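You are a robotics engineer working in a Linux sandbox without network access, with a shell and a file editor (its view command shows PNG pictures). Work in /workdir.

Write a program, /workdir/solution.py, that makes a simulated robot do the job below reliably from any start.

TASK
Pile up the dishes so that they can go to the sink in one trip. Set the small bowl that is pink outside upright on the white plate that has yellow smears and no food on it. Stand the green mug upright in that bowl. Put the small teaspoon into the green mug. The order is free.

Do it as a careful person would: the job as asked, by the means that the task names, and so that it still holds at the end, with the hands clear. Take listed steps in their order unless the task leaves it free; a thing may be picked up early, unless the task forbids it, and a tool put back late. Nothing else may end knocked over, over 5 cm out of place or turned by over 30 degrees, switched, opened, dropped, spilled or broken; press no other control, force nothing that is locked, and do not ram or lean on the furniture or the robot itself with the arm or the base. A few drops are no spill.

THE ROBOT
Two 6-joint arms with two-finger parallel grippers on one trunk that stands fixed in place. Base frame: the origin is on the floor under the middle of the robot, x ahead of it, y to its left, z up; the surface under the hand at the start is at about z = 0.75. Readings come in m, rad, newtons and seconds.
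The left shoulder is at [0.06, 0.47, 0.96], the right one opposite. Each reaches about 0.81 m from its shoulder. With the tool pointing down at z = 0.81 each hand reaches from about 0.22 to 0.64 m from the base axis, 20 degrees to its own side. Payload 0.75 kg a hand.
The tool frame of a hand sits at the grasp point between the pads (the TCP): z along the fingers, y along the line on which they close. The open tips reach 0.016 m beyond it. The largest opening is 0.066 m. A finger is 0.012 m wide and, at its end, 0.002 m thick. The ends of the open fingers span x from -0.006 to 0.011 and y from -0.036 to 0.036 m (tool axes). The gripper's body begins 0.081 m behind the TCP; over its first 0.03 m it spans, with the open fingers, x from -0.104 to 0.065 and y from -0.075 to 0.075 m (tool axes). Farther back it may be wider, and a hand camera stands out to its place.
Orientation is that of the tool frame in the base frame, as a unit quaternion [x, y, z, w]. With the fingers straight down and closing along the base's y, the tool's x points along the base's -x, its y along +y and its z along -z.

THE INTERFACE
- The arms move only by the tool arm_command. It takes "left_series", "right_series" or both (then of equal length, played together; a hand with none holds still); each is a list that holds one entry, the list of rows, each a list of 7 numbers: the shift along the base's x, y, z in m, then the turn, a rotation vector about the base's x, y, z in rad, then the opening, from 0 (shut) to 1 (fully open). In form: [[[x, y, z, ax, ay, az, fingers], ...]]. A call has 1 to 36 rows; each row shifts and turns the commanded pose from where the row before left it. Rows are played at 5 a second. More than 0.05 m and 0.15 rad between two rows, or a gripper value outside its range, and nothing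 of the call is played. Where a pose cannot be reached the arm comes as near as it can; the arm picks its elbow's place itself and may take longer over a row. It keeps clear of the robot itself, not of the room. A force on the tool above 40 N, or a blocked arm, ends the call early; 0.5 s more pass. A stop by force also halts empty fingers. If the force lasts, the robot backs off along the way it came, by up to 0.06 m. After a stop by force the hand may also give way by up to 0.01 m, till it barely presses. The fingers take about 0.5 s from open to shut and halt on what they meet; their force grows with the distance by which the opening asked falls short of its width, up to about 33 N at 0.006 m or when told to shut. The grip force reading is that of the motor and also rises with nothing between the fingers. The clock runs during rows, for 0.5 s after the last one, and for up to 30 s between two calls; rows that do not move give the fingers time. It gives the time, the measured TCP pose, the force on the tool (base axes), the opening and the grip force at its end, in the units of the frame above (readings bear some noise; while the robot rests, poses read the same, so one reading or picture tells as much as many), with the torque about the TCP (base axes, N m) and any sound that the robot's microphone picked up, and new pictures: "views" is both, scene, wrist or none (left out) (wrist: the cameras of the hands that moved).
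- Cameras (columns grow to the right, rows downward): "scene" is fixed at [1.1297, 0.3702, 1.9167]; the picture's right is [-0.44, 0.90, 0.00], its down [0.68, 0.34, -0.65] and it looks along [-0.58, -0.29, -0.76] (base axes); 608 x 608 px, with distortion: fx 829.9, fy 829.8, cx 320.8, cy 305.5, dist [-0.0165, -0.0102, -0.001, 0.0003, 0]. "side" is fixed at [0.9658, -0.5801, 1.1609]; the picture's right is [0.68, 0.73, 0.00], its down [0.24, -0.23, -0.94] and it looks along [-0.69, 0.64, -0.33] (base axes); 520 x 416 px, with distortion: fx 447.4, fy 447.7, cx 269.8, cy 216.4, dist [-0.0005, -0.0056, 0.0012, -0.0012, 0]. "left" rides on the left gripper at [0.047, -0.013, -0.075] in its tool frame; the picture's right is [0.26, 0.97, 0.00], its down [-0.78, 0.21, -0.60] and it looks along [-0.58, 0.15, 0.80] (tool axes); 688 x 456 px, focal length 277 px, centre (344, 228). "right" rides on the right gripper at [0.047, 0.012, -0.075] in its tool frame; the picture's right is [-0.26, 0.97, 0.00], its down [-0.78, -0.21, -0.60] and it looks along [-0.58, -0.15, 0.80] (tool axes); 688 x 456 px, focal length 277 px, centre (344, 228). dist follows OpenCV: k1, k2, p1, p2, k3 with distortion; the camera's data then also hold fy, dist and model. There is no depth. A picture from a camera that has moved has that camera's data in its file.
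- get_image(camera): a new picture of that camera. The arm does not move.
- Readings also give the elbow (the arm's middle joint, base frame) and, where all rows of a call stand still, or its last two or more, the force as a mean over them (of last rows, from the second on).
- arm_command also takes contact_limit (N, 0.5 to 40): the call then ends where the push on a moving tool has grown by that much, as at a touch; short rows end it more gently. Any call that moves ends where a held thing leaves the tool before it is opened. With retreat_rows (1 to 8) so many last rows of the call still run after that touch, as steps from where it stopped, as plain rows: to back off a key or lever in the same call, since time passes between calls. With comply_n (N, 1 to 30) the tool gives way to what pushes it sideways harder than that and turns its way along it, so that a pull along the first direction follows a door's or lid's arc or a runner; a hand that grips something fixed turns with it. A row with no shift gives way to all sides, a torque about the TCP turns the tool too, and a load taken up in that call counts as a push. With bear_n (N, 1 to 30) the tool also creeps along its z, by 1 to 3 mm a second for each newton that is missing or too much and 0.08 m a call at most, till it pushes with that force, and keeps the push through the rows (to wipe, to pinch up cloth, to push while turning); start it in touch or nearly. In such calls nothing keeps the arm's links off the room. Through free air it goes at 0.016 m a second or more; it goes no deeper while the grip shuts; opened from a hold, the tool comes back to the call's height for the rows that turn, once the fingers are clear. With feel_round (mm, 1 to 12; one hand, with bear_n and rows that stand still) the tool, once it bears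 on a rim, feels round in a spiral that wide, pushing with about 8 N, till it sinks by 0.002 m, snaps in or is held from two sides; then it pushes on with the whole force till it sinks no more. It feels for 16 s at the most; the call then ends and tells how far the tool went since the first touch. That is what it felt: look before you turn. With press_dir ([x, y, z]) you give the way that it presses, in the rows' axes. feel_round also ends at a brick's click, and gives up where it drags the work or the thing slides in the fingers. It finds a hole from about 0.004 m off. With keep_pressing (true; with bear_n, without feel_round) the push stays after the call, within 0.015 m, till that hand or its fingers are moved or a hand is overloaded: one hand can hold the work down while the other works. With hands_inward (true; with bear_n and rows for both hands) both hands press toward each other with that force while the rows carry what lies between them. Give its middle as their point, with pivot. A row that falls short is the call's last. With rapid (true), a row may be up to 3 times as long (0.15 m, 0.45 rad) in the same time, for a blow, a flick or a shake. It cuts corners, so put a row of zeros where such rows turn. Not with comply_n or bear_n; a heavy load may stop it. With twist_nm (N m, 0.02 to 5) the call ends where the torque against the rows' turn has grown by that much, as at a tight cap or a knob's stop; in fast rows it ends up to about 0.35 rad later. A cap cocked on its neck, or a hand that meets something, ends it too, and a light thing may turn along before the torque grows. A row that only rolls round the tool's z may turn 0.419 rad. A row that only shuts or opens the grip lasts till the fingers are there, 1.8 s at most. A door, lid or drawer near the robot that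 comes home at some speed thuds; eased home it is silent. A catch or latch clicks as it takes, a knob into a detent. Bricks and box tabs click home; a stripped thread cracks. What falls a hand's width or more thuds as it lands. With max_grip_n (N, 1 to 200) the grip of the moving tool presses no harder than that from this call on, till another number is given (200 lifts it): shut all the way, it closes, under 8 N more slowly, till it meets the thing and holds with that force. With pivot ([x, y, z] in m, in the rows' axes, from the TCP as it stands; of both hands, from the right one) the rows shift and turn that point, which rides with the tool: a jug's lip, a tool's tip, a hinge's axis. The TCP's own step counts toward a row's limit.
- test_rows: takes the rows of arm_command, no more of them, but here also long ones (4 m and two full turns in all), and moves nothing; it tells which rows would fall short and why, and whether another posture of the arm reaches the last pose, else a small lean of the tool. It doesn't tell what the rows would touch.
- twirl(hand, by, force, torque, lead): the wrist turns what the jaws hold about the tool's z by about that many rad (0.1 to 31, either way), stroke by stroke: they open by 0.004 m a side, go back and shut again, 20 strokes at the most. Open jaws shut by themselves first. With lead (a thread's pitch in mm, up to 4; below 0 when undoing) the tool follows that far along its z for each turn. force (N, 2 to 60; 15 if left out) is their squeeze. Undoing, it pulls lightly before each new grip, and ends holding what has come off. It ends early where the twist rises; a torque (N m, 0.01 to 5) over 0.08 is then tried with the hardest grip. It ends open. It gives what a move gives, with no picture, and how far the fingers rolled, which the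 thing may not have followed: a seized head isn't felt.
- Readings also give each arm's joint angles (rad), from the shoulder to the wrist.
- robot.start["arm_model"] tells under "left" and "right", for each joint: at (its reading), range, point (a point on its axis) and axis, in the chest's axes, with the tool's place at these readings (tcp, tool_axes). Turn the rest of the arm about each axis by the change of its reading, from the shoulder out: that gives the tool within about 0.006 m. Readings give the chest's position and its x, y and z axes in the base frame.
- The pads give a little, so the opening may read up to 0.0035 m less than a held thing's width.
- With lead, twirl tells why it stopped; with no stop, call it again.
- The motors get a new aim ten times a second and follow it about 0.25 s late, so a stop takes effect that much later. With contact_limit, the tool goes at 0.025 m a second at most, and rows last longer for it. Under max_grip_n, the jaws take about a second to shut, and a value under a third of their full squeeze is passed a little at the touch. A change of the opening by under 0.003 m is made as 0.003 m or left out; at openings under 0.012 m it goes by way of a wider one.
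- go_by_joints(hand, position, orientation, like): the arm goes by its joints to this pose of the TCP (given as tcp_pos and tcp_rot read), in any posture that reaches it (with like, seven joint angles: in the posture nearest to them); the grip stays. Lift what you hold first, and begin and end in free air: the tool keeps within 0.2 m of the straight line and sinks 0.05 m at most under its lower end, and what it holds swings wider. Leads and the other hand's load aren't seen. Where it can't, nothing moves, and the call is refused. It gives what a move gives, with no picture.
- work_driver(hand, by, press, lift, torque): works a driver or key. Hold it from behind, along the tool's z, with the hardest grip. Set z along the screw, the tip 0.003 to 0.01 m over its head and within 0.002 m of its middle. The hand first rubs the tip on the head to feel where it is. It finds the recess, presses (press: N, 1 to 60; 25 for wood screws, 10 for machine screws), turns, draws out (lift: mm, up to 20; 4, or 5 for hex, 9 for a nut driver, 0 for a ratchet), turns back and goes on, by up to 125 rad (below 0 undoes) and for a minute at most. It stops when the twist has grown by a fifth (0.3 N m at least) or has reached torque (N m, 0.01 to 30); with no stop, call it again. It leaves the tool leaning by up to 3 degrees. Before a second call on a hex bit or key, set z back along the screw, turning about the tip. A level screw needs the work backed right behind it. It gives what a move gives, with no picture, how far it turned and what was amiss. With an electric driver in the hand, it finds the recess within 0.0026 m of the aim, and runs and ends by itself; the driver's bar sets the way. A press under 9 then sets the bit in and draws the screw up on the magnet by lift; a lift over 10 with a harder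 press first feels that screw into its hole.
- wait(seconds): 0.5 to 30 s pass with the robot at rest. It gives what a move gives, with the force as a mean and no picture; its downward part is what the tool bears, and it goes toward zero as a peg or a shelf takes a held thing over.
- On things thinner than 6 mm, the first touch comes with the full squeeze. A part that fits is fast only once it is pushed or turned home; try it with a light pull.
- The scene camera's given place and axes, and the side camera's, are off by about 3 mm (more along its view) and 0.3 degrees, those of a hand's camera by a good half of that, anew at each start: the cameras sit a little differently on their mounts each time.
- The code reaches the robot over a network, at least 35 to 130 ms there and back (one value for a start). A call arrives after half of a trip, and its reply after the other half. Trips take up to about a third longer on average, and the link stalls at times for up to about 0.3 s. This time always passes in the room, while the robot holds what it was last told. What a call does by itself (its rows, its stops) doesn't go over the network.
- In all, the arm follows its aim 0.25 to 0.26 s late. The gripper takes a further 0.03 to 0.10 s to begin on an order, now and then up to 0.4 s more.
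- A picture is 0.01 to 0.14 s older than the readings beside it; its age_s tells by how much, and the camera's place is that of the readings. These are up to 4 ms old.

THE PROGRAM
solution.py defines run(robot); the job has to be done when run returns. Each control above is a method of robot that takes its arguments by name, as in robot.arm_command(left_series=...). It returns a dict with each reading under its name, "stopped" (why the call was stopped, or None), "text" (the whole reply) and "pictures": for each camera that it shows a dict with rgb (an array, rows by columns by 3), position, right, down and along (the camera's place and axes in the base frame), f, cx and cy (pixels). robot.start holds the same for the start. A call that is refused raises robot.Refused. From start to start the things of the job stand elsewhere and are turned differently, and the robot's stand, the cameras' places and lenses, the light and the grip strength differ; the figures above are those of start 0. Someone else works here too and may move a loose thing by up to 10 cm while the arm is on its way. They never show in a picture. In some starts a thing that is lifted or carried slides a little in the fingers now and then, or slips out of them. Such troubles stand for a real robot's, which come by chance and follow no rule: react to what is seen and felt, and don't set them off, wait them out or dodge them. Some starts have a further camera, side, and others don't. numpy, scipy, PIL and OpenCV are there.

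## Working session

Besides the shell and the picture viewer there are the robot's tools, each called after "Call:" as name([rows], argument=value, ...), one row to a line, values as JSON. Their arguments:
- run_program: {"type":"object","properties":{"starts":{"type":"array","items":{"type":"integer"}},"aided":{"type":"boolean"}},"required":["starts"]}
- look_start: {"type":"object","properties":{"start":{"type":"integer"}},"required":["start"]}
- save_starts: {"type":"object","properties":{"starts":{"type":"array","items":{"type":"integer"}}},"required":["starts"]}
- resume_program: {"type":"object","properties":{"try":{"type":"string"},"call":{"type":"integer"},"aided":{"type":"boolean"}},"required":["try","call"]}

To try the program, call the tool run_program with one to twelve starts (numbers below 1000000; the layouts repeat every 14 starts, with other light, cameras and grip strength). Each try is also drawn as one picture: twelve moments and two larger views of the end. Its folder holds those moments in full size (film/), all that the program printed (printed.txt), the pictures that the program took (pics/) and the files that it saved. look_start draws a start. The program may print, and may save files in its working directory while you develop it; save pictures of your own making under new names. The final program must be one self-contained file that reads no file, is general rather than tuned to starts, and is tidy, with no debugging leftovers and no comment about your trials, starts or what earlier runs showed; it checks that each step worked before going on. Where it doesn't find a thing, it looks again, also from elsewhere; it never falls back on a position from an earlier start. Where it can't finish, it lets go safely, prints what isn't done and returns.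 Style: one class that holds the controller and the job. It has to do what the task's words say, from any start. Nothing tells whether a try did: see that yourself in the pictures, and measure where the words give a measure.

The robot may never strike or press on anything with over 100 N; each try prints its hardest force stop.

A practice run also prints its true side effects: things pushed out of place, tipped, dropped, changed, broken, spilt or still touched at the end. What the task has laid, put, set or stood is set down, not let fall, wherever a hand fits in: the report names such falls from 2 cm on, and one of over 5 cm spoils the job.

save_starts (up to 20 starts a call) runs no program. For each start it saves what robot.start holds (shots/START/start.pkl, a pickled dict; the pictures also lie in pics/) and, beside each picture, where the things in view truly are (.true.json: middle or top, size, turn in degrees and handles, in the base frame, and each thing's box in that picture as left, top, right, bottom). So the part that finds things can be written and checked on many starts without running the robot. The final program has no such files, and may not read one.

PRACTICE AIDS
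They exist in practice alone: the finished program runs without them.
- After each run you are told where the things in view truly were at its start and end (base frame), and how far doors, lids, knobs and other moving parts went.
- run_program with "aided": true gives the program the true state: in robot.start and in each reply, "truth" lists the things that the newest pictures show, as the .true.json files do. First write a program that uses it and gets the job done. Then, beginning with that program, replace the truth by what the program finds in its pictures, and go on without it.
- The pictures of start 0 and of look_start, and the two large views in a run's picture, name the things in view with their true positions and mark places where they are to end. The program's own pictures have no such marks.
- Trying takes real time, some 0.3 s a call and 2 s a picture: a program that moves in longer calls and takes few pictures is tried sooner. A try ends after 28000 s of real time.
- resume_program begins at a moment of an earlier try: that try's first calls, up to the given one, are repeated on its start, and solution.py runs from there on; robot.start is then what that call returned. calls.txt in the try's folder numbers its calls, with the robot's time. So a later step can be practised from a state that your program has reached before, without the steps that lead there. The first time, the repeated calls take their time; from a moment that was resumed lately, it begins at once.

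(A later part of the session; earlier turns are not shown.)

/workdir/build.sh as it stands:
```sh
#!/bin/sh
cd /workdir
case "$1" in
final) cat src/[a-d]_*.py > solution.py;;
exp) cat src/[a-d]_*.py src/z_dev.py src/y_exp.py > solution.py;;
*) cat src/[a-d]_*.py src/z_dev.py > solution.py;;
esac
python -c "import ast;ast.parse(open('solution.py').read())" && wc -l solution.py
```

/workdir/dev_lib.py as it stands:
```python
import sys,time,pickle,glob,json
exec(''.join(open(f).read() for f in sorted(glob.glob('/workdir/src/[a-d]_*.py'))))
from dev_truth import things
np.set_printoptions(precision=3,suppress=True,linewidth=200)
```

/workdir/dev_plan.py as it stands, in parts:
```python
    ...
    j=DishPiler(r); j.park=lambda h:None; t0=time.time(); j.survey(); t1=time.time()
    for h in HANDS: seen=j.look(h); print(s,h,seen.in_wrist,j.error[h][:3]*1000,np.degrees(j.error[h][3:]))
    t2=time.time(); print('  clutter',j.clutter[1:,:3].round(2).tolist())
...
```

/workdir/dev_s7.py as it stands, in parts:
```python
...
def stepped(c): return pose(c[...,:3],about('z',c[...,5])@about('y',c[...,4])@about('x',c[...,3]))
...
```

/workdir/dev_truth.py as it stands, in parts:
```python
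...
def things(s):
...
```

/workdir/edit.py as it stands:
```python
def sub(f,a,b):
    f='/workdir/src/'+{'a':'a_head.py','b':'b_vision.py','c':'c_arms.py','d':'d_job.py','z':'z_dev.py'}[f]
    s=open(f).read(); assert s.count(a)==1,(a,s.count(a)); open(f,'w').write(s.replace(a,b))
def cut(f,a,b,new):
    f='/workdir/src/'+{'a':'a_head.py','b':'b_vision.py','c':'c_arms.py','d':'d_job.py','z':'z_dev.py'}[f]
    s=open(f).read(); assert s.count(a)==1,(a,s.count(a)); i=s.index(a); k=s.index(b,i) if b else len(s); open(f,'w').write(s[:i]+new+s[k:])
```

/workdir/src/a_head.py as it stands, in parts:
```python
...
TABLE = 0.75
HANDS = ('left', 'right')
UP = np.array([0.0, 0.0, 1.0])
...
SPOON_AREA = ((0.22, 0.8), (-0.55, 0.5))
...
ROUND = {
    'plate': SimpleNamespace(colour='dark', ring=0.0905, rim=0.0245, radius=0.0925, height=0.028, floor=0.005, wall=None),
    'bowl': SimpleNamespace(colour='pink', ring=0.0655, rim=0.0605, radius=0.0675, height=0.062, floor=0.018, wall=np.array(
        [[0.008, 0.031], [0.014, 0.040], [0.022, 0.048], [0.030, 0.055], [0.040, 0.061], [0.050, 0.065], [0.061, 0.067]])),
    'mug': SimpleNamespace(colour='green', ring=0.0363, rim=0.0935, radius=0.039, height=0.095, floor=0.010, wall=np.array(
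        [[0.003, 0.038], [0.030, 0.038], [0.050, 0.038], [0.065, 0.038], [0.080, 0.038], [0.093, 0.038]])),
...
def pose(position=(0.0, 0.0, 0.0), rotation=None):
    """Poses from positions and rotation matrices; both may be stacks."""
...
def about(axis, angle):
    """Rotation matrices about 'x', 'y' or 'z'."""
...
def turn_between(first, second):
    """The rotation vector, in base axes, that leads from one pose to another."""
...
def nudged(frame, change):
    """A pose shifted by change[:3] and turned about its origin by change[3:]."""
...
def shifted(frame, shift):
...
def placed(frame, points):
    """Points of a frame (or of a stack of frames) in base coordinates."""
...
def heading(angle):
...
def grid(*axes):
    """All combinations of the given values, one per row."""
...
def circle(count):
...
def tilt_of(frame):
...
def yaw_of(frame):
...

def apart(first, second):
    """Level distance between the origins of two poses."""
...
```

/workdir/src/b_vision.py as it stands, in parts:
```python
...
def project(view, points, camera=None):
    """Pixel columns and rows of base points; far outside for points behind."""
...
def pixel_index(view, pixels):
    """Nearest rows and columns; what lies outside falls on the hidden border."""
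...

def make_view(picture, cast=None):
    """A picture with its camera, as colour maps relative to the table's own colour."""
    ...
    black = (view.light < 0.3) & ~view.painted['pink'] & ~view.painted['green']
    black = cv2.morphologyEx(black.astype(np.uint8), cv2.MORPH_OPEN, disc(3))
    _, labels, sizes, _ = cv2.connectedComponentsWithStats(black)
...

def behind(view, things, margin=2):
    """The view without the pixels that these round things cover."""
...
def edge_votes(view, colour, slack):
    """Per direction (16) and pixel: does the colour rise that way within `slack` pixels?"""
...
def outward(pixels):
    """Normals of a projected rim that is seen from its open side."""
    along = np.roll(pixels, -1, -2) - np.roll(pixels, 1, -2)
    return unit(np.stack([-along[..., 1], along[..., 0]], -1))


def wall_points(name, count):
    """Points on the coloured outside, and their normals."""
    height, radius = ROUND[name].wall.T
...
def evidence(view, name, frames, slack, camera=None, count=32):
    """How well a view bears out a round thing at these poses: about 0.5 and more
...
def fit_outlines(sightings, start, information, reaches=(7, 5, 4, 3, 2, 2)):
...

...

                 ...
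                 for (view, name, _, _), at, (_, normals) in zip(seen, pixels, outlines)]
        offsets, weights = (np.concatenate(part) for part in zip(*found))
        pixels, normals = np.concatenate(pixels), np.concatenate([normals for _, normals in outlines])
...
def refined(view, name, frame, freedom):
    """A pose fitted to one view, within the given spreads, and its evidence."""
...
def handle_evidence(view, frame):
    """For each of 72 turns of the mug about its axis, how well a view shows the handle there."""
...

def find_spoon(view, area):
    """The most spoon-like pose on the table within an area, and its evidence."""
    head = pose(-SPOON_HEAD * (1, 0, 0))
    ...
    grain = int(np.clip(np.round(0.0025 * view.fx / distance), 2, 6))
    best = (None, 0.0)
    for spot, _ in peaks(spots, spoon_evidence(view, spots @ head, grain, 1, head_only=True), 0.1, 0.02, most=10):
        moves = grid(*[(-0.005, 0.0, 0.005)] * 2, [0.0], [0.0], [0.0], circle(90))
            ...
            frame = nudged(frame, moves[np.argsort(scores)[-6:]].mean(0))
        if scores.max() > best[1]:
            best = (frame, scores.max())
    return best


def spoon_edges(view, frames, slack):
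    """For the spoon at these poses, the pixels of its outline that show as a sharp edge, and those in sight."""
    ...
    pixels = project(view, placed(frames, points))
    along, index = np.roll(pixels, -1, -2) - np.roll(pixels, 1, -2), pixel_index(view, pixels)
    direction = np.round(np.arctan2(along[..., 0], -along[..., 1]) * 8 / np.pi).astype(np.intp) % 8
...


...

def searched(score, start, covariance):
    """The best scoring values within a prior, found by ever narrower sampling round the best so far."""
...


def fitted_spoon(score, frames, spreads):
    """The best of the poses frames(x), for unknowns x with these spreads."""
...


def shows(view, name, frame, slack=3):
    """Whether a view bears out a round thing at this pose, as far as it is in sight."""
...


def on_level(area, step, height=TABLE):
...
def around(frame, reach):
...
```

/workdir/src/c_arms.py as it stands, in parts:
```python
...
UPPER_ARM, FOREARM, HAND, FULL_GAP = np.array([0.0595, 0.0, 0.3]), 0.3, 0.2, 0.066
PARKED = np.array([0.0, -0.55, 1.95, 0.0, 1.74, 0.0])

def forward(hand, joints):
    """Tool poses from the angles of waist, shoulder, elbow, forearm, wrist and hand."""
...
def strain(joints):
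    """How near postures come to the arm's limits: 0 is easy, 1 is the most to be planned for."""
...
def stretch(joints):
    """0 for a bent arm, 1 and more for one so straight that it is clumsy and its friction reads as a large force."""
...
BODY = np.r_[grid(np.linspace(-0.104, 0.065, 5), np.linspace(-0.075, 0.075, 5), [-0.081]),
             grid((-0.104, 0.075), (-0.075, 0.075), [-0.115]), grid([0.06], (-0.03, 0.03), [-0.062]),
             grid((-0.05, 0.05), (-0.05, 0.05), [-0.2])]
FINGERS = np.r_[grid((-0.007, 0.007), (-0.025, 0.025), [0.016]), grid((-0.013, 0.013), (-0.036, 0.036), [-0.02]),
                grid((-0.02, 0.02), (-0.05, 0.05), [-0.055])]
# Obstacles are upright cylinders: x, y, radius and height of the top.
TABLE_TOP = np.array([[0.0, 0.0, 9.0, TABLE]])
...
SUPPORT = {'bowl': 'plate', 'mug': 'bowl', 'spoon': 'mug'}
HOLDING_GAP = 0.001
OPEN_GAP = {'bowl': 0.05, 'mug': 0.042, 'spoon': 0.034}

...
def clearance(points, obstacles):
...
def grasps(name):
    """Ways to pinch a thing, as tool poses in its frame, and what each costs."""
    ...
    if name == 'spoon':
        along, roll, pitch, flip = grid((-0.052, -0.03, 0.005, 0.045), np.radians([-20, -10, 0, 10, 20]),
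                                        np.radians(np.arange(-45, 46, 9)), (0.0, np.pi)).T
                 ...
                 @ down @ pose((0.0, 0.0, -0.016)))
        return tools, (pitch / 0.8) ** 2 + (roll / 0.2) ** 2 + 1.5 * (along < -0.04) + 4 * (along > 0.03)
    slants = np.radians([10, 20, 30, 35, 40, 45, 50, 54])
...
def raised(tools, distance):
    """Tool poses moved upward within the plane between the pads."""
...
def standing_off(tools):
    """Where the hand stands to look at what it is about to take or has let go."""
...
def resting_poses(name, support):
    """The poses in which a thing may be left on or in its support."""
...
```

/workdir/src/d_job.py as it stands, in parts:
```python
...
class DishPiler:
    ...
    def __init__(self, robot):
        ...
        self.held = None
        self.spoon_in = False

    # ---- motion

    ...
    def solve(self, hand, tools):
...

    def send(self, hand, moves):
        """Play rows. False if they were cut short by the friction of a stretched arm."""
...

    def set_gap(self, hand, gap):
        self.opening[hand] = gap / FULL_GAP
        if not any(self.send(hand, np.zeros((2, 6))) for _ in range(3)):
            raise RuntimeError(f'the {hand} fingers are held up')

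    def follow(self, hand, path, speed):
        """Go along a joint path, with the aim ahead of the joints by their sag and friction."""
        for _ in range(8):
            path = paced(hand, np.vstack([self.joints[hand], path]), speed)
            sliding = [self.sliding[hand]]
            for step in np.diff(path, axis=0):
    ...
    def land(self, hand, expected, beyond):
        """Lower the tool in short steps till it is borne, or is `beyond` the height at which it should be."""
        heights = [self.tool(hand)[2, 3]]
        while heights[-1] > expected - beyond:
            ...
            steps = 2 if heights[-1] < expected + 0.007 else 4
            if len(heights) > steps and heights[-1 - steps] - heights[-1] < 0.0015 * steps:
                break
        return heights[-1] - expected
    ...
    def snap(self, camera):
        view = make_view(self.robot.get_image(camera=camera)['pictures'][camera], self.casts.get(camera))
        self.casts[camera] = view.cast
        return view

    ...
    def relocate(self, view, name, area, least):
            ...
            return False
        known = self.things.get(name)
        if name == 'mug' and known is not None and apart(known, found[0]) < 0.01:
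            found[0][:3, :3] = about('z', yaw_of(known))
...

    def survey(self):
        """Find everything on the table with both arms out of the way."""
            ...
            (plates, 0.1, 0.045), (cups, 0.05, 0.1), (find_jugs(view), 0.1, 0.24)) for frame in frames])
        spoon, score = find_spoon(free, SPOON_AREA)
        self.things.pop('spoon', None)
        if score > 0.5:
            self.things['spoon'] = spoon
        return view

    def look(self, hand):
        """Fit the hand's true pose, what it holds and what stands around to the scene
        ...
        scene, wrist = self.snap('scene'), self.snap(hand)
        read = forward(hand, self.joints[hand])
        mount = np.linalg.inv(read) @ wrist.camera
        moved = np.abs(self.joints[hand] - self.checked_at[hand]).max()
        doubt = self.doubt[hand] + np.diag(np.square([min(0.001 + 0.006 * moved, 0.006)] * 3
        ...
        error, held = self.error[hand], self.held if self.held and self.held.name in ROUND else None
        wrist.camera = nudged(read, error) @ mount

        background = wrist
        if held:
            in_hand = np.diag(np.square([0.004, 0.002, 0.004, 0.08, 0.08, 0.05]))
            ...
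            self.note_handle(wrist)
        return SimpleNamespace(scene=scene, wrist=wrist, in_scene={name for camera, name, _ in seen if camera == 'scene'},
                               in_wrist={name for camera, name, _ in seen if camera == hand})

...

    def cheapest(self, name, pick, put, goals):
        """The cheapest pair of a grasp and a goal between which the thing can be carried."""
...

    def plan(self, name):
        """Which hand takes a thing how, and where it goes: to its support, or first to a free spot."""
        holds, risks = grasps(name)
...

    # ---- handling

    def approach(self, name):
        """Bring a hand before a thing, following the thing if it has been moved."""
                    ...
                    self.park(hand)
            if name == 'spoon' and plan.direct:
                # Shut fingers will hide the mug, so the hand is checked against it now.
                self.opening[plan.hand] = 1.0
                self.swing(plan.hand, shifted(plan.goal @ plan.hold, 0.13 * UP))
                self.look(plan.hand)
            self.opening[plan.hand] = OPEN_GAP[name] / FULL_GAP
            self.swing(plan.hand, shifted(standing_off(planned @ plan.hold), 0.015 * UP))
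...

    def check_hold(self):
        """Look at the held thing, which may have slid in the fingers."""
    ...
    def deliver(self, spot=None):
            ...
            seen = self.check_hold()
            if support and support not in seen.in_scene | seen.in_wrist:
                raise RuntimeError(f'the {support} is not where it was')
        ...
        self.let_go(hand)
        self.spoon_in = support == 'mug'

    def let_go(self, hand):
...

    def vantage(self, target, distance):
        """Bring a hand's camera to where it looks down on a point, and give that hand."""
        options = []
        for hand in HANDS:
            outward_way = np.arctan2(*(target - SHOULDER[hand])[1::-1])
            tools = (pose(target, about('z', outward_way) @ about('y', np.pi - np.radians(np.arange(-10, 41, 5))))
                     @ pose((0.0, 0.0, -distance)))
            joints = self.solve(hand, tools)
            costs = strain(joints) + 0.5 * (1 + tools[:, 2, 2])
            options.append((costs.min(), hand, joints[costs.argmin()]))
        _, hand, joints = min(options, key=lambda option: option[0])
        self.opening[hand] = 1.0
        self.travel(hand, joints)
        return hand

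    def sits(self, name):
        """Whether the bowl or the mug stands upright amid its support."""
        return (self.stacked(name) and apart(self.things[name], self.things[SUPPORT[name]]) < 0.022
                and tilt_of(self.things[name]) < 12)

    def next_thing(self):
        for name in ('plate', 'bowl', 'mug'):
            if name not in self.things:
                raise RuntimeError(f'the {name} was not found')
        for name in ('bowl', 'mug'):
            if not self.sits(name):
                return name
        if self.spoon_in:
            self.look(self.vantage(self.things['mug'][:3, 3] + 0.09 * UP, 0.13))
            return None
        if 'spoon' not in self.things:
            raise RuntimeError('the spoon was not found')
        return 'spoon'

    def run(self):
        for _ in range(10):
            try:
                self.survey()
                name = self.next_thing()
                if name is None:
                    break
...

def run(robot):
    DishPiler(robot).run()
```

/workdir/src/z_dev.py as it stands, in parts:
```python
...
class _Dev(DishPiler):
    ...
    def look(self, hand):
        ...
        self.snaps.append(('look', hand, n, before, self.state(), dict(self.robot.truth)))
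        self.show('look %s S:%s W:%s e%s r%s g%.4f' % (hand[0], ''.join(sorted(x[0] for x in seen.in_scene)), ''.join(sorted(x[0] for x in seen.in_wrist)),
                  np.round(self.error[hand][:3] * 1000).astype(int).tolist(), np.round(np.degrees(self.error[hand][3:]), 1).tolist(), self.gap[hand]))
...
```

```bash
cd /workdir && cat > /tmp/e2.py <<'E'
import sys; sys.path.insert(0,'/workdir')
from edit import *
# ---- vision
sub('b','def make_view(picture, cast=None):','def make_view(picture, cast=None, on_hand=False):')
sub('b','''    black = cv2.morphologyEx(black.astype''','''    if on_hand:
        # The fingers reach no higher into the picture than this.
        black[:int(view.cy - 0.34 * view.fy)] = False
    black = cv2.morphologyEx(black.astype''')
sub('b','''def find_spoon(view, area):
    """The most spoon-like pose on the table within an area, and its evidence."""''','''def find_spoons(view, area):
    """Spoon-like poses on the table within an area, with their evidence, best first."""''')
sub('b','''    best = (None, 0.0)
    for spot, _ in peaks''','''    found = []
    for spot, _ in peaks''')
sub('b','''        if scores.max() > best[1]:
            best = (frame, scores.max())
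    return best
''','''        found.append((frame, scores.max()))
    return sorted(found, key=lambda item: -item[1])


def edges_along(view, pixels, along, slack):
    """The votes for edges that run the given way at these pixels: those that darken to one side, and to the other."""
    direction = np.round(np.arctan2(along[..., 0], -along[..., 1]) * 8 / np.pi).astype(np.intp) % 8
    layers, index = edge_votes(view, 'dark', slack), pixel_index(view, pixels)
    return layers[(direction, *index)] / 255, layers[(direction + 8, *index)] / 255
''')
cut('b',"    along, index = np.roll(pixels, -1, -2)","def searched(",'''    along = np.roll(pixels, -1, -2) - np.roll(pixels, 1, -2)
    lengths = np.linalg.norm(along, axis=-1).clip(0, 30) / 2 * view.open_to['dark'][pixel_index(view, pixels)]
    return (lengths * np.maximum(*edges_along(view, pixels, along, slack))).sum(-1), lengths.sum(-1)


''')
cut('b',"def fitted_spoon(","def shows(",'''def best_pose(score, frames, spreads):
    """The best scoring of the poses frames(x), for unknowns x with these spreads."""
    return frames(searched(lambda x, slack: score(frames(x), slack), np.zeros(len(spreads)), np.diag(np.square(spreads))))


def fitted_spoon(view, frame, spreads):
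    """The spoon's pose near a guess as a close view shows it, or None if its outline does not show."""
    def score(frames, slack):
        shown, in_sight = spoon_edges(view, frames, slack)
        return (shown - 0.5 * in_sight) / 400

    frame = best_pose(score, lambda x: frame @ stepped(x), spreads)
    shown, in_sight = spoon_edges(view, frame, 2)
    return frame if shown > max(0.7 * in_sight, 180) else None


def spoon_stands_in(view, mug):
    """Whether, seen from above, a thin strip runs from the mug's floor up across its plain inside."""
    side, aside, back = grid(circle(90), np.arange(-0.018, 0.019, 0.006), (0.01, 0.025)).T
    tips = aside[:, None] * heading(side + np.pi / 2) - back[:, None] * heading(side) + ROUND['mug'].floor * UP
    rims = 0.033 * heading(side) + ROUND['mug'].height * UP
    pixels = project(view, placed(mug, tips[:, None] + np.linspace(0.4, 0.95, 24)[:, None] * (rims - tips)[:, None]))
    along = pixels[:, -1:] - pixels[:, :1]
    strips = np.minimum(*edges_along(view, pixels, along, 4)).mean(1)
    return (strips * (np.linalg.norm(along[:, 0], axis=1) > 25)).max() > 0.45


''')
# ---- grasps
sub('c',"grid((-0.052, -0.03, 0.005, 0.045),","grid((-0.05, -0.034, -0.005, 0.045),")
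sub('c',"+ 1.5 * (along < -0.04) + 4 * (along > 0.03)","+ np.interp(along, (-0.05, -0.034, 0.045), (1.5, 0.0, 4.0))")
sub('c',"HOLDING_GAP = 0.001","HOLDING_GAP = 0.0007")
sub('c',"PARKED = np","CAMERA = np.array([0.047, 0.0, -0.075])\nPARKED = np")
sub('a','''def apart(first''','''def levelled(frame, height=TABLE):
    return pose((*frame[:2, 3], height), about('z', yaw_of(frame)))


def apart(first''')
# ---- job
sub('d','''        self.spoon_in = False

''','''        self.spoon_put = False
        self.false_spoons = []

''')
cut('d',"    def send(self, hand, moves):","        for part in",'''    def send(self, hand, moves, openings=None):
        """Play rows. False if they were cut short by the friction of a stretched arm."""
        rows = np.c_[moves, np.full(len(moves), self.opening[hand]) if openings is None else openings]
''')
cut('d',"    def set_gap(","    def follow(",'''    def set_gap(self, hand, gap):
        """Open or shut the fingers gently."""
        for _ in range(3):
            self.opening[hand] = gap / FULL_GAP
            openings = np.linspace(min(self.gap[hand] / FULL_GAP, 1.0), self.opening[hand], 5)[[1, 2, 3, 4, 4]]
            if self.send(hand, np.zeros((5, 6)), openings):
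                return
        raise RuntimeError(f'the {hand} fingers are held up')

''')
sub('d','''        """Lower the tool in short steps till it is borne, or is `beyond` the height at which it should be."""''',
'''        """Lower the tool in short steps till it is borne, or is `beyond` the height at which it should be.
        The push that builds up is taken off again. Gives how far above that height the tool ends."""''')
sub('d','''            if len(heights) > steps and heights[-1 - steps] - heights[-1] < 0.0015 * steps:
                break''','''            if len(heights) > steps and (sunk := heights[-1 - steps] - heights[-1]) < 0.0015 * steps:
                self.send(hand, np.r_[(0.004 * steps - sunk) * UP, 0.0, 0.0, 0.0][None])
                break''')
sub('d','''        view = make_view(self.robot.get_image(camera=camera)['pictures'][camera], self.casts.get(camera))
        self.casts[camera] = view.cast
''','''        view = make_view(self.robot.get_image(camera=camera)['pictures'][camera], self.casts.get(camera), camera in HANDS)
        self.casts[camera] = view.cast
        if camera in HANDS:
            view.mount = np.linalg.inv(forward(camera, self.joints[camera])) @ view.camera
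            view.camera = self.tool(camera) @ view.mount
''')
sub('d','''        read = forward(hand, self.joints[hand])
        mount = np.linalg.inv(read) @ wrist.camera
''','''        read, mount = forward(hand, self.joints[hand]), wrist.mount
''')
sub('d','''        wrist.camera = nudged(read, error) @ mount

        background''','''
        background''')
cut('d',"        known = self.things.get(name)\n        if name == 'mug' and known","    def survey(",'''        known = self.things.get(name, found[0])
        if name == 'mug' and apart(known, found[0]) > 0.01:
            self.handle_votes[:] = 0.0
        self.things[name] = found[0] @ pose(rotation=about('z', yaw_of(known) - yaw_of(found[0])))
        return True

    def rest_on_support(self, view, name):
        """Slide a thing along the line of sight to the height of what it stands on, and fit it there."""
        frame, view = self.things[name], self.uncovered(view, name)
        support = self.things[SUPPORT[name]] if self.stacked(name) else None
        height = TABLE if support is None else support[2, 3] + ROUND[SUPPORT[name]].floor
        sight = view.camera[:3, 3] - frame[:3, 3]
        frame = shifted(frame, sight * (height - frame[2, 3]) / sight[2])
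        if name == 'mug' and support is not None:
            middle = pose((*support[:2, 3], height + 0.04), frame[:3, :3])
            frame = best_pose(lambda frames, slack: 2 * evidence(view, name, frames, (slack + 1) // 2),
                              lambda x: nudged(middle, x) @ pose(-0.04 * UP), (0.012, 0.012, 0.002, 0.2, 0.2, 1e-5))
        self.things[name] = refined(view, name, frame, self.freedom(name, 0.01))[0]

    def note_handle(self, view):
        """Turn the mug's frame toward where the views so far show its handle."""
        votes = self.handle_votes + handle_evidence(view, self.things['mug'])
        best = sum(np.roll(votes, step) for step in (-1, 0, 0, 1)).argmax()
        self.handle_votes = np.roll(votes, -best)
        self.things['mug'] = self.things['mug'] @ pose(rotation=about('z', circle(72)[best]))

    def note_spoon(self, view, area):
        """Note the most spoon-like thing in an area that has not turned out to be something else."""
        for frame, score in find_spoons(behind(view, self.standing(), 4), area):
            if score > 0.5 and all(np.abs(frame - false).max() > 0.15 or apart(frame, false) > 0.01 for false in self.false_spoons):
                self.things['spoon'] = self.spoon_found = frame
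                return True
        return False

''')
cut('d',"        spoon, score = find_spoon(free","    def look(",'''        self.things.pop('spoon', None)
        self.note_spoon(free, SPOON_AREA)

''')
cut('d',"    def cheapest(","    # ---- handling",'''    def cheapest(self, name, goals, onward, caution):
        """The cheapest hand, grasp and goal with which a thing can be carried; `onward` is each goal's own cost."""
        holds, risks = grasps(name)
        options = []
        for hand in HANDS:
            first, start = self.hold_costs(hand, name, self.things[name][None], holds)
            first = first[0] + caution * risks
            usable = np.argsort(first)[:min(np.isfinite(first).sum(), 40000 // len(goals))]
            second, end = self.hold_costs(hand, name, goals, holds[usable])
            total = first[usable] + second + onward[:, None] + 0.08 * np.square(end - start[:, usable])[..., 3:].sum(-1)
            for goal, hold in zip(*np.unravel_index(np.argsort(total, axis=None)[:60], total.shape)):
                options.append(SimpleNamespace(cost=total[goal, hold], hand=hand, hold=holds[usable[hold]], goal=goals[goal]))
        for option in sorted((option for option in options if option.cost < np.inf), key=lambda option: option.cost):
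            if name == 'spoon' or self.route(option.hand, name, option.hold, self.things[name], option.goal) is not None:
                return option
        return SimpleNamespace(cost=np.inf)

    def free_spots(self, name):
        """Poses on the bare table amid the dishes at which a thing can be left for another grasp."""
        spots = on_level(((0.32, 0.6), (-0.3, 0.26)), 0.05)
        spots = spots[clearance(spots[:, None, :3, 3] - UP, self.obstacles(name)) > 0.095]
        return (spots[:, None] @ pose(rotation=about('z', circle(12 if name == 'spoon' else 4)))).reshape(-1, 4, 4)

    def onward_costs(self, name, spots, goals):
        """What it would cost to bring a thing from each of these spots to its support."""
        holds, risks = grasps(name)
        costs = np.full(len(spots), np.inf)
        for hand in HANDS:
            last = self.hold_costs(hand, name, goals, holds)[0].min(0) + risks
            usable = np.argsort(last)[:40]
            costs = np.minimum(costs, (self.hold_costs(hand, name, spots, holds[usable])[0] + last[usable]).min(1))
        return costs

    def plan(self, name, aside=False):
        """Which hand takes a thing how, and where it goes: to its support, or else to a free spot."""
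        goals = resting_poses(name, self.things[SUPPORT[name]])
        best = self.cheapest(name, goals, np.full(len(goals), np.inf if aside else 0.0), 1.0)
        best.direct = True
        if best.cost > 4.0 and len(spots := self.free_spots(name)):
            onward = 3.0 + 3.0 * apart(spots, self.things[name]) + self.onward_costs(name, spots, goals)
            relay = self.cheapest(name, spots, onward, 0.5)
            relay.direct = False
            best = min(best, relay, key=lambda option: option.cost)
        if best.cost == np.inf:
            raise RuntimeError(f'no hand can bring the {name} to the {SUPPORT[name]}')
        return best

''')
cut('d',"    def approach(","    def check_hold(",'''    def approach(self, name, aside):
        """Bring open fingers just above a thing, following the thing if it has been moved."""
        for _ in range(4):
            plan, planned = self.plan(name, aside), self.things[name]
            hand = plan.hand
            self.park(HANDS[hand == 'left'])
            if name == 'spoon' and plan.direct and self.checked_goal(hand, plan.goal @ plan.hold):
                pass
            self.opening[hand] = OPEN_GAP[name] / FULL_GAP
            self.swing(hand, shifted(standing_off(planned @ plan.hold), 0.015 * UP))
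            for _ in range(4):
                self.sight(hand, name)
                if apart(self.things[name], planned) > 0.03 or np.linalg.norm(turn_between(self.things[name], planned)) > 0.3:
                    break
                above, tool = raised(self.things[name] @ plan.hold, HOVER[name]), self.tool(hand)
                if np.linalg.norm((above - tool)[:3, 3]) < 0.012 and np.linalg.norm(turn_between(above, tool)) < 0.1:
                    return plan
                self.glide(hand, above, tolerance=0.005)
        raise RuntimeError(f'the {name} does not stay in its place')

    def sight(self, hand, name, height_known=False):
        """Make sure of a thing's place, as the hand's own camera sees it."""
        if name == 'spoon':
            view = behind(self.snap(hand), self.standing(), 4)
            spreads = (0.014, 0.012, 0.002 if height_known else 0.006, 0.06, 0.05, 0.07)
            spoon = fitted_spoon(view, levelled(self.things[name]), spreads)
            if spoon is not None:
                self.things[name] = spoon
                return
            self.false_spoons.append(self.spoon_found)
        elif name in self.look(hand).anywhere:
            return
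        raise RuntimeError(f'the {name} is not where it was')

    def reach(self, name, plan):
        """Bring the open fingers round a thing. For the spoon they feel for the table."""
        hand = plan.hand
        for _ in range(3):
            grasp = self.things[name] @ plan.hold
            self.glide(hand, raised(grasp, 0.018 if name == 'spoon' else 0.04), tolerance=0.004)
            if name == 'spoon':
                self.land(hand, grasp[2, 3], 0.02)
                lowest = placed(self.tool(hand), TIPS * (1, self.gap[hand], 1))[:, 2].min()
                self.error[hand] = self.error[hand] + np.r_[(TABLE - lowest) * UP, 0.0, 0.0, 0.0]
            else:
                self.glide(hand, grasp, 0.01)
            self.sight(hand, name, height_known=True)
            tool = self.tool(hand)
            miss = (self.things[name] @ plan.hold - tool)[:3, 3]
            if np.linalg.norm(miss) < 0.012 and abs(miss @ tool[:3, 1]) < 0.007:
                return
            self.glide(hand, raised(tool, HOVER[name]), tolerance=0.02)
            if np.linalg.norm(miss) > 0.04:
                break
        raise RuntimeError(f'the fingers do not get round the {name}')

    def pick(self, name, plan):
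        hand = plan.hand
        self.reach(name, plan)
        self.set_gap(hand, 0.0)
        if self.gap[hand] < HOLDING_GAP:
            raise RuntimeError(f'the fingers missed the {name}')
        # The pads centre and align the thing; within their plane it stays as it lay.
        tool = self.tool(hand)
        off = np.linalg.inv(tool) @ self.things[name] @ plan.hold
        off = nudged(np.eye(4), np.r_[off[:3, 3], turn_between(np.eye(4), off)] * (1, 0, 1, 0, 1, 0))
        self.held = SimpleNamespace(hand=hand, name=name, pose=off @ np.linalg.inv(plan.hold), origin=self.things[name])
        self.glide(hand, shifted(tool, 0.025 * UP), 0.01, 0.01)
        self.check_hold()

''')
sub('d','''            if name == 'spoon' and plan.direct and self.checked_goal(hand, plan.goal @ plan.hold):
                pass
''','''            if name == 'spoon' and plan.direct:
                # Shut fingers will hide the mug, so the hand is checked against it now.
                self.opening[hand] = 1.0
                self.swing(hand, shifted(plan.goal @ plan.hold, 0.13 * UP))
                self.look(hand)
''')
sub('d','''        return SimpleNamespace(scene=scene, wrist=wrist, in_scene={name for camera, name, _ in seen if camera == 'scene'},
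                               in_wrist={name for camera, name, _ in seen if camera == hand})''',
'''        return SimpleNamespace(scene=scene, wrist=wrist, anywhere={name for _, name, _ in seen},
                               in_wrist={name for camera, name, _ in seen if camera == hand})''')
sub('d',"support not in seen.in_scene | seen.in_wrist","support not in seen.anywhere")
sub('d',"        self.spoon_in = support == 'mug'\n","        self.spoon_put = support == 'mug'\n")
sub('c',"OPEN_GAP = {","HOVER = {'bowl': 0.05, 'mug': 0.05, 'spoon': 0.028}\nOPEN_GAP = {")
sub('c',"# Obstacles are upright","TIPS = grid((-0.004, 0.004), (-0.5, 0.5), [0.016])\n# Obstacles are upright")
cut('d',"    def vantage(","def run(robot)",'''    def vantage(self, target, distance):
        """Look down on a point with the camera of whichever hand gets there best."""
        yaw, tilt = grid(circle(24), np.radians([10, 20, 30, 40])).T
        tools = pose(target + distance * UP, about('z', yaw) @ about('y', np.pi + tilt)) @ pose(-CAMERA)
        room = clearance(placed(tools, np.r_[BODY, FINGERS]), self.obstacles())
        joints = {hand: self.solve(hand, tools) for hand in HANDS}
        costs = {hand: strain(angles) + 0.1 * stretch(angles) + (tilt - 0.45) ** 2 + 9 * (room < 0.04)
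                 for hand, angles in joints.items()}
        hand = min(HANDS, key=lambda hand: costs[hand].min())
        if costs[hand].min() > 1.3:
            return None
        self.park(HANDS[hand == 'left'])
        self.opening[hand] = 1.0
        self.swing(hand, tools[costs[hand].argmin()])
        return self.look(hand)

    def search(self, name):
        """Look for a thing from above, with the hands' cameras."""
        for target in on_level(((0.33, 0.6), (-0.3, 0.31)), 0.2):
            seen = self.vantage(target[:3, 3], 0.32)
            area = around(target, 0.22)
            if seen and (self.note_spoon(seen.wrist, area) if name == 'spoon' else self.relocate(seen.wrist, name, area, 0.3)):
                if name != 'spoon':
                    self.rest_on_support(seen.wrist, name)
                return
        self.false_spoons = []
        raise RuntimeError(f'the {name} was not found')

    def sits(self, name):
        """Whether the bowl or the mug stands upright amid its support."""
        return (self.stacked(name) and apart(self.things[name], self.things[SUPPORT[name]]) < 0.022
                and tilt_of(self.things[name]) < (14 if self.spoon_put else 10))

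    def undone(self):
        """The things that are not in their places yet, in the order in which they are to be moved."""
        self.survey()
        for name in ('plate', 'bowl', 'mug'):
            if name not in self.things:
                self.search(name)
        left = [name for name in ('bowl', 'mug') if not self.sits(name)]
        if left or not (self.spoon_put or 'spoon' not in self.things):
            return left + ['spoon']
        seen = self.vantage(self.things['mug'][:3, 3] + ROUND['mug'].height * UP, 0.16)
        self.spoon_put = bool(seen) and spoon_stands_in(seen.wrist, self.things['mug'])
        return [name for name in ('bowl', 'mug') if not self.sits(name)] + ['spoon'] * (not self.spoon_put)

    def move(self, name):
        """Bring a thing to its place, or a step nearer to it."""
        aside = name == 'bowl' and self.stacked('mug')
        if aside:
            name = 'mug'
        if name not in self.things:
            self.search(name)
        plan = self.approach(name, aside)
        self.pick(name, plan)
        self.deliver(None if plan.direct else plan.goal)

    def run(self):
        left = list(SUPPORT)
        for moves_left in range(MOST_MOVES, -1, -1):
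            try:
                left = self.undone()
                if not left or not moves_left:
                    break
                self.move(left[0])
            except (RuntimeError, self.robot.Refused) as trouble:
                print('Trouble:', trouble)
                self.back_off()
        for hand in HANDS:
            with suppress(RuntimeError, self.robot.Refused):
                self.park(hand)
        for name in left:
            print(f'Not done: the {name} was not seen in its place {"on" if name == "bowl" else "in"} the {SUPPORT[name]}.')


''')
sub('c',"HOLDING_GAP =","MOST_MOVES = 12\nHOLDING_GAP =")
# ---- dev
sub('z',"''.join(sorted(x[0] for x in seen.in_scene))","''.join(sorted(x[0] for x in seen.anywhere))")
sub('z','''    def plan(self, name):
        p = super().plan(name); self.now = name''','''    def sight(self, hand, name, height_known=False):
        before, n = self.state(), self.robot.n
        try:
            super().sight(hand, name, height_known)
        finally:
            if name == 'spoon':
                self.snaps.append(('sight', hand, n, before, self.state(), dict(self.robot.truth)))
                self.show('sight z%.3f' % self.tool(hand)[2, 3])

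    def undone(self):
        out = super().undone(); print('UNDONE', out); return out

    def plan(self, name, aside=False):
        p = super().plan(name, aside); self.now = name''')
E
python /tmp/e2.py && ./build.sh && sed -i 's/j.look(h); print(s,h,seen.in_wrist/j.look(h); 0 and print(s,h,seen.in_wrist/' dev_plan.py && /usr/bin/time -v python dev_plan.py 0 2 3 4 6 8 13 1 5 2>&1 | grep -E "spoon|times|Maxim|Error|line|mug"
```

```text
1477 solution.py
bash: line 478: /usr/bin/time: No such file or directory
```

```bash
cd /workdir && echo "import resource; print('MB',resource.getrusage(0).ru_maxrss//1024)" >> dev_plan.py && python dev_plan.py 0 2 3 4 6 8 13 1 5 2>&1 | grep -vE "clutter|bowl" | cut -c1-130
```

```text
[[-1.     0.     0.002  0.25 ]
 [ 0.     1.     0.    -0.47 ]
 [-0.002  0.    -1.     1.098]
 [ 0.     0.     0.     1.   ]]
   mug left 1.65 direct tilt 30 30 [-0.8  0.8  1.1  0.4  0.8 -0.8] [-1.2  0.6  1.6  0.5  0.7 -1. ]
   spoon right 7.67 RELAY [0.52 0.05] tilt 29 29 [ 0.5  1.   1.   0.2  0.7 -0.6] [ 0.7  1.1  0.9  0.4  0.8 -1.1]
   spoon left 0.53 direct tilt 27 45 [-0.6  1.   1.1 -0.5  0.9  1.3] [-1.3  0.6  1.5  0.9  0.6  1.8]
  times 1.8 1.0 0.5
   mug right 1.84 direct tilt 30 30 [ 0.9  0.9  1.1  0.3  0.8 -0.5] [ 0.6  0.1  2.4  0.9  0.7 -1.8]
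   spoon right 5.80 RELAY [ 0.52 -0.15] tilt 29 29 [0.5 1.1 0.9 0.1 0.8 0.2] [ 0.8  0.9  1.1 -0.5  1.2  2.1]
   spoon right 0.48 direct tilt 18 54 [ 0.4  1.   1.   0.4  1.2 -1.7] [ 1.2  0.1  2.3 -1.3  0.9 -0.9]
  times 1.5 1.0 0.5
   mug left 3.00 direct tilt 40 40 [-0.8  0.8  1.3  0.8  0.9 -1.6] [-1.1  0.9  1.1 -0.2  0.5  0.2]
   spoon right 5.92 RELAY [0.32 0.1 ] tilt 27 27 [ 0.5  1.   1.  -0.2  0.7  0.5] [ 1.2  1.   1.1 -0.4  0.8  0.9]
   spoon left 1.04 direct tilt 9 63 [-0.8  0.6  1.6 -0.2  0.9  1.9] [-1.2  0.9  1.1  1.4  0.5  1.5]
  times 1.6 1.0 0.5
   mug left 1.64 direct tilt 30 30 [-0.6  0.8  1.2  0.5  0.9 -1.2] [-1.1  0.6  1.6  0.6  0.7 -1.2]
   spoon right 4.67 RELAY [ 0.52 -0.2 ] tilt 29 29 [ 0.7  1.   1.1 -0.3  0.6  0.8] [ 0.7  0.8  1.3 -0.6  0.9  2.2]
   spoon right 0.39 direct tilt 18 54 [ 0.4  0.9  1.1  0.3  1.1 -1.9] [ 1.3  0.8  1.2 -1.   1.3 -1.2]
  times 1.7 1.0 0.5
   mug left 2.54 direct tilt 40 40 [-0.5  0.9  1.1 -0.6  0.6  0.9] [-0.9  0.5  1.8 -1.   0.8  1.8]
   spoon right 5.10 RELAY [ 0.47 -0.15] tilt 29 29 [ 0.6  1.   1.   0.2  0.7 -0.8] [ 0.5  0.9  1.1  0.5  1.2 -2.4]
   spoon right 0.44 direct tilt 9 63 [ 0.8  0.8  1.4 -0.2  1.   1.4] [0.9 0.5 1.9 1.6 0.8 0.9]
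  times 1.6 0.9 0.5
   mug right 6.48 direct tilt 45 45 [ 0.5  1.   0.8  0.5  0.6 -0.7] [ 0.4  0.2  2.3  1.1  0.9 -2.3]
   spoon right 5.03 RELAY [ 0.52 -0.3 ] tilt 21 21 [ 0.3  1.   1.  -0.3  0.9  0.3] [ 0.4  0.8  1.4 -0.4  1.   1.2]
   spoon right 0.40 direct tilt 9 63 [ 0.2  0.9  1.1  0.1  1.3 -2.4] [ 1.1  0.5  1.8 -0.9  1.5 -0.8]
  times 1.6 0.9 0.7
   mug left 1.64 direct tilt 30 30 [-0.6  0.8  1.2  0.4  0.8 -0.8] [-1.1  0.7  1.4  0.4  0.7 -0.8]
   spoon right 3.87 RELAY [ 0.52 -0.2 ] tilt 27 27 [ 0.5  1.   0.9 -0.2  0.7  0.5] [ 0.6  0.9  1.1 -0.4  1.2  1.9]
   spoon right 0.46 direct tilt 9 63 [ 0.4  0.9  1.1  0.2  1.1 -1.8] [ 1.3  0.8  1.3 -1.   1.5 -1. ]
  times 1.6 0.9 0.5
   mug right 3.18 direct tilt 40 40 [ 0.6  0.9  1.   0.6  0.7 -0.8] [ 0.6  0.3  2.2  1.1  0.8 -2. ]
   spoon right 0.30 direct tilt 18 54 [ 0.5  0.9  1.1 -0.3  1.   1.2] [0.5 0.6 1.5 0.9 1.6 0.8]
  times 1.6 0.9 0.1
   mug left 1.82 direct tilt 30 30 [-0.9  0.5  1.7  0.7  0.6 -1.3] [-1.1  0.8  1.1  0.2  0.7 -0.4]
   spoon right 1.39 direct tilt 21 54 [0.6 1.  1.  0.1 0.8 0.4] [ 1.1  0.7  1.3 -0.8  1.5 -1.1]
  times 1.5 0.9 0.1
MB 455
```

Call:
run_program(starts=[28,31,33,37,38,39,40,41,30,32,36,35], aided=true)

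```text
start 28: the program ran to its end; ended at 402 s after 294 calls; force stops 0; side effects: pick holder/cap on the floor; pick holder was pushed out of place; picture: runs/013_start28/film.png
truly, at the start (base frame, m): small bowl middle [0.427, 0.224, 0.781], turned -115.0 degrees; curry plate middle [0.292, -0.047, 0.764], turned 93.0 degrees; mug middle [0.492, 0.008, 0.797], turned -168.0 degrees; teaspoon middle [0.644, -0.107, 0.757], turned -123.0 degrees; toothpick holder middle [0.279, -0.261, 0.764], turned -46.0 degrees; holder cap middle [0.254, -0.284, 0.764], turned -49.0 degrees; tumbler middle [0.53, 0.395, 0.796], turned -90.0 degrees
truly, at the end (base frame, m): small bowl middle [0.295, -0.046, 0.786], turned -158.0 degrees; curry plate middle [0.291, -0.048, 0.764], turned 92.0 degrees; mug middle [0.29, -0.054, 0.821], turned -118.0 degrees; teaspoon middle [0.291, -0.102, 0.835], turned -72.0 degrees; jug lid middle [0.482, -0.502, 0.97], turned 28.0 degrees; water jug middle [0.46, -0.514, 0.859], turned 28.0 degrees; yoghurt plate middle [0.296, -0.605, 0.764], turned -15.0 degrees; jug lid middle [0.551, -0.67, 0.997], turned 2.0 degrees; water jug middle [0.529, -0.671, 0.869], turned 2.0 degrees; tumbler middle [0.53, 0.395, 0.796], turned -90.0 degrees
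['spoon']
Trouble: no hand can bring the spoon to the mug
294 399s SURVEY m (0.286 -0.052 0.772 t8)[18 14 -5 T2] b (0.294 -0.047 0.755 t0)[-1 -1 -0 T0] p (0.291 -0.048 0.750 t0)[-0 -0 -0 T0] s (0.218 -0.562 0.750 t0)[-73 -460 -78 T59]
UNDONE ['spoon']
Not done: the spoon was not seen in its place in the mug.
                                                                                                                                                                                                                                                                                                                                                                                                                                                                                                                                                                                                                                                                                                                                                                                                                                                                                                                                                                                                                                                                                                                                                                                                                                                                                                                                                                                                                                                                                                                                                                                                                                                                                                                                                                                                                                                                                                                                                                                                                                                                                 TRUTH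 {'bowl': ([0.295, -0.046, 0.786], 0), 'plate': ([0.291, -0.048, 0.764], 0), 'mug': ([0.29, -0.054, 0.821], 2), 'spoon': ([0.291, -0.102, 0.835], 59)}
END calls 294 clock 399.0 cpu 35

start 31: the program ran to its end; ended at 583 s after 404 calls; force stops 0; side effects: none; picture: runs/013_start31/film.png
truly, at the start (base frame, m): small bowl middle [0.277, 0.179, 0.781], turned -153.0 degrees; curry plate middle [0.366, -0.136, 0.764], turned 12.0 degrees; mug middle [0.504, 0.168, 0.797], turned 166.0 degrees; teaspoon middle [0.636, -0.207, 0.757], turned -174.0 degrees; toothpick holder middle [0.279, -0.311, 0.764], turned -46.0 degrees; holder cap middle [0.254, -0.334, 0.764], turned -49.0 degrees; tumbler middle [0.53, 0.345, 0.796], turned -90.0 degrees
truly, at the end (base frame, m): small bowl middle [0.349, -0.125, 0.786], turned 156.0 degrees; curry plate middle [0.362, -0.137, 0.764], turned 7.0 degrees; mug middle [0.341, -0.119, 0.82], turned 136.0 degrees; teaspoon middle [0.36, -0.125, 0.837], turned -112.0 degrees; jug lid middle [0.482, -0.552, 0.97], turned 28.0 degrees; water jug middle [0.46, -0.564, 0.859], turned 28.0 degrees; holder cap middle [0.254, -0.334, 0.764], turned -49.0 degrees; toothpick holder middle [0.279, -0.311, 0.764], turned -46.0 degrees; yoghurt plate middle [0.296, -0.655, 0.764], turned -15.0 degrees; jug lid middle [0.551, -0.72, 0.997], turned 2.0 degrees; tumbler middle [0.53, 0.345, 0.796], turned -90.0 degrees
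2 t1)[27 -13 -0 T2]
396 land [10.3  7.   3.4  2.1  1.6  1.4]
400 574s SURVEY m (0.338 -0.127 0.775 t10)[-10 -0 5 T5] b (0.347 -0.126 0.755 t0)[-2 -1 -0 T0] p (0.361 -0.138 0.750 t0)[-1 -1 -0 T0]
403 578s look r S:bmp W:bmp e[-7, 1, 0] r[-1.2, -1.2, -3.8] g0.0659 m (0.338 -0.126 0.774 t9)[-11 1 4 T5]
UNDONE []
                                                                                                                                                                                                                                                                                                                                                                                                                                                                                                                                                                                                                                                                                                                                                                                                                                                                                                                                                                                                                                                                                                                                                                                                                                                                                                                                                                                                                                                                                                                                                                                                                                                                                                                                                                                                                                                                                                                                                                                                                                                                                 TRUTH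 {'bowl': ([0.349, -0.125, 0.786], 0), 'plate': ([0.362, -0.137, 0.764], 0), 'mug': ([0.341, -0.119, 0.82], 5), 'spoon': ([0.36, -0.125, 0.837], 61)}
END calls 404 clock 583.1 cpu 49

start 33: the program ran to its end; ended at 460 s after 337 calls; force stops 0; side effects: pick holder/cap on the floor; toothpick was pushed out of place; toothpick was pushed out of place; toothpick was pushed out of place; pick holder was pushed out of place; picture: runs/013_start33/film.png
truly, at the start (base frame, m): small bowl middle [0.389, 0.251, 0.781], turned 11.0 degrees; curry plate middle [0.382, -0.108, 0.764], turned -100.0 degrees; mug middle [0.454, 0.084, 0.797], turned -3.0 degrees; teaspoon middle [0.619, -0.108, 0.757], turned 7.0 degrees; toothpick holder middle [0.279, -0.311, 0.764], turned -46.0 degrees; tumbler middle [0.53, 0.345, 0.796], turned -90.0 degrees; holder cap middle [0.254, -0.334, 0.764], turned -49.0 degrees
truly, at the end (base frame, m): small bowl middle [0.392, -0.115, 0.786], turned -63.0 degrees; curry plate middle [0.389, -0.122, 0.764], turned -104.0 degrees; mug middle [0.394, -0.122, 0.821], turned -77.0 degrees; teaspoon middle [0.373, -0.106, 0.842], turned -36.0 degrees; jug lid middle [0.482, -0.552, 0.97], turned 28.0 degrees; water jug middle [0.46, -0.564, 0.859], turned 28.0 degrees; yoghurt plate middle [0.296, -0.655, 0.764], turned -15.0 degrees; jug lid middle [0.551, -0.72, 0.997], turned 2.0 degrees; tumbler middle [0.53, 0.345, 0.796], turned -90.0 degrees
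-2.6, -1.6, -3.0] g0.0066 s* (0.372 -0.107 0.869 t72)[-1 -2 -3 T74]
329 land [10.7  6.5  3.  -1.7]
333 447s SURVEY m (0.384 -0.123 0.772 t3)[4 15 -3 T4] b (0.392 -0.122 0.755 t0)[-0 -7 -0 T0] p (0.390 -0.127 0.750 t0)[1 -5 -0 T0]
336 454s look r S:bmp W:bmp e[3, -9, 3] r[-1.6, -2.8, -0.6] g0.0657 
UNDONE []
                                                                                                                                                                                                                                                                                                                                                                                                                                                                                                                                                                                                                                                                                                                                                                                                                                                                                                                                                                                                                                                                                                                                                                                                                                                                                                                                                                                                                                                                                                                                                                                                                                                                                                                                                                                                                                                                                                                                                                                                                                                                                 TRUTH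 {'bowl': ([0.392, -0.115, 0.786], 0), 'plate': ([0.389, -0.122, 0.764], 0), 'mug': ([0.394, -0.122, 0.821], 4), 'spoon': ([0.373, -0.106, 0.842], 63)}
END calls 337 clock 460.1 cpu 39

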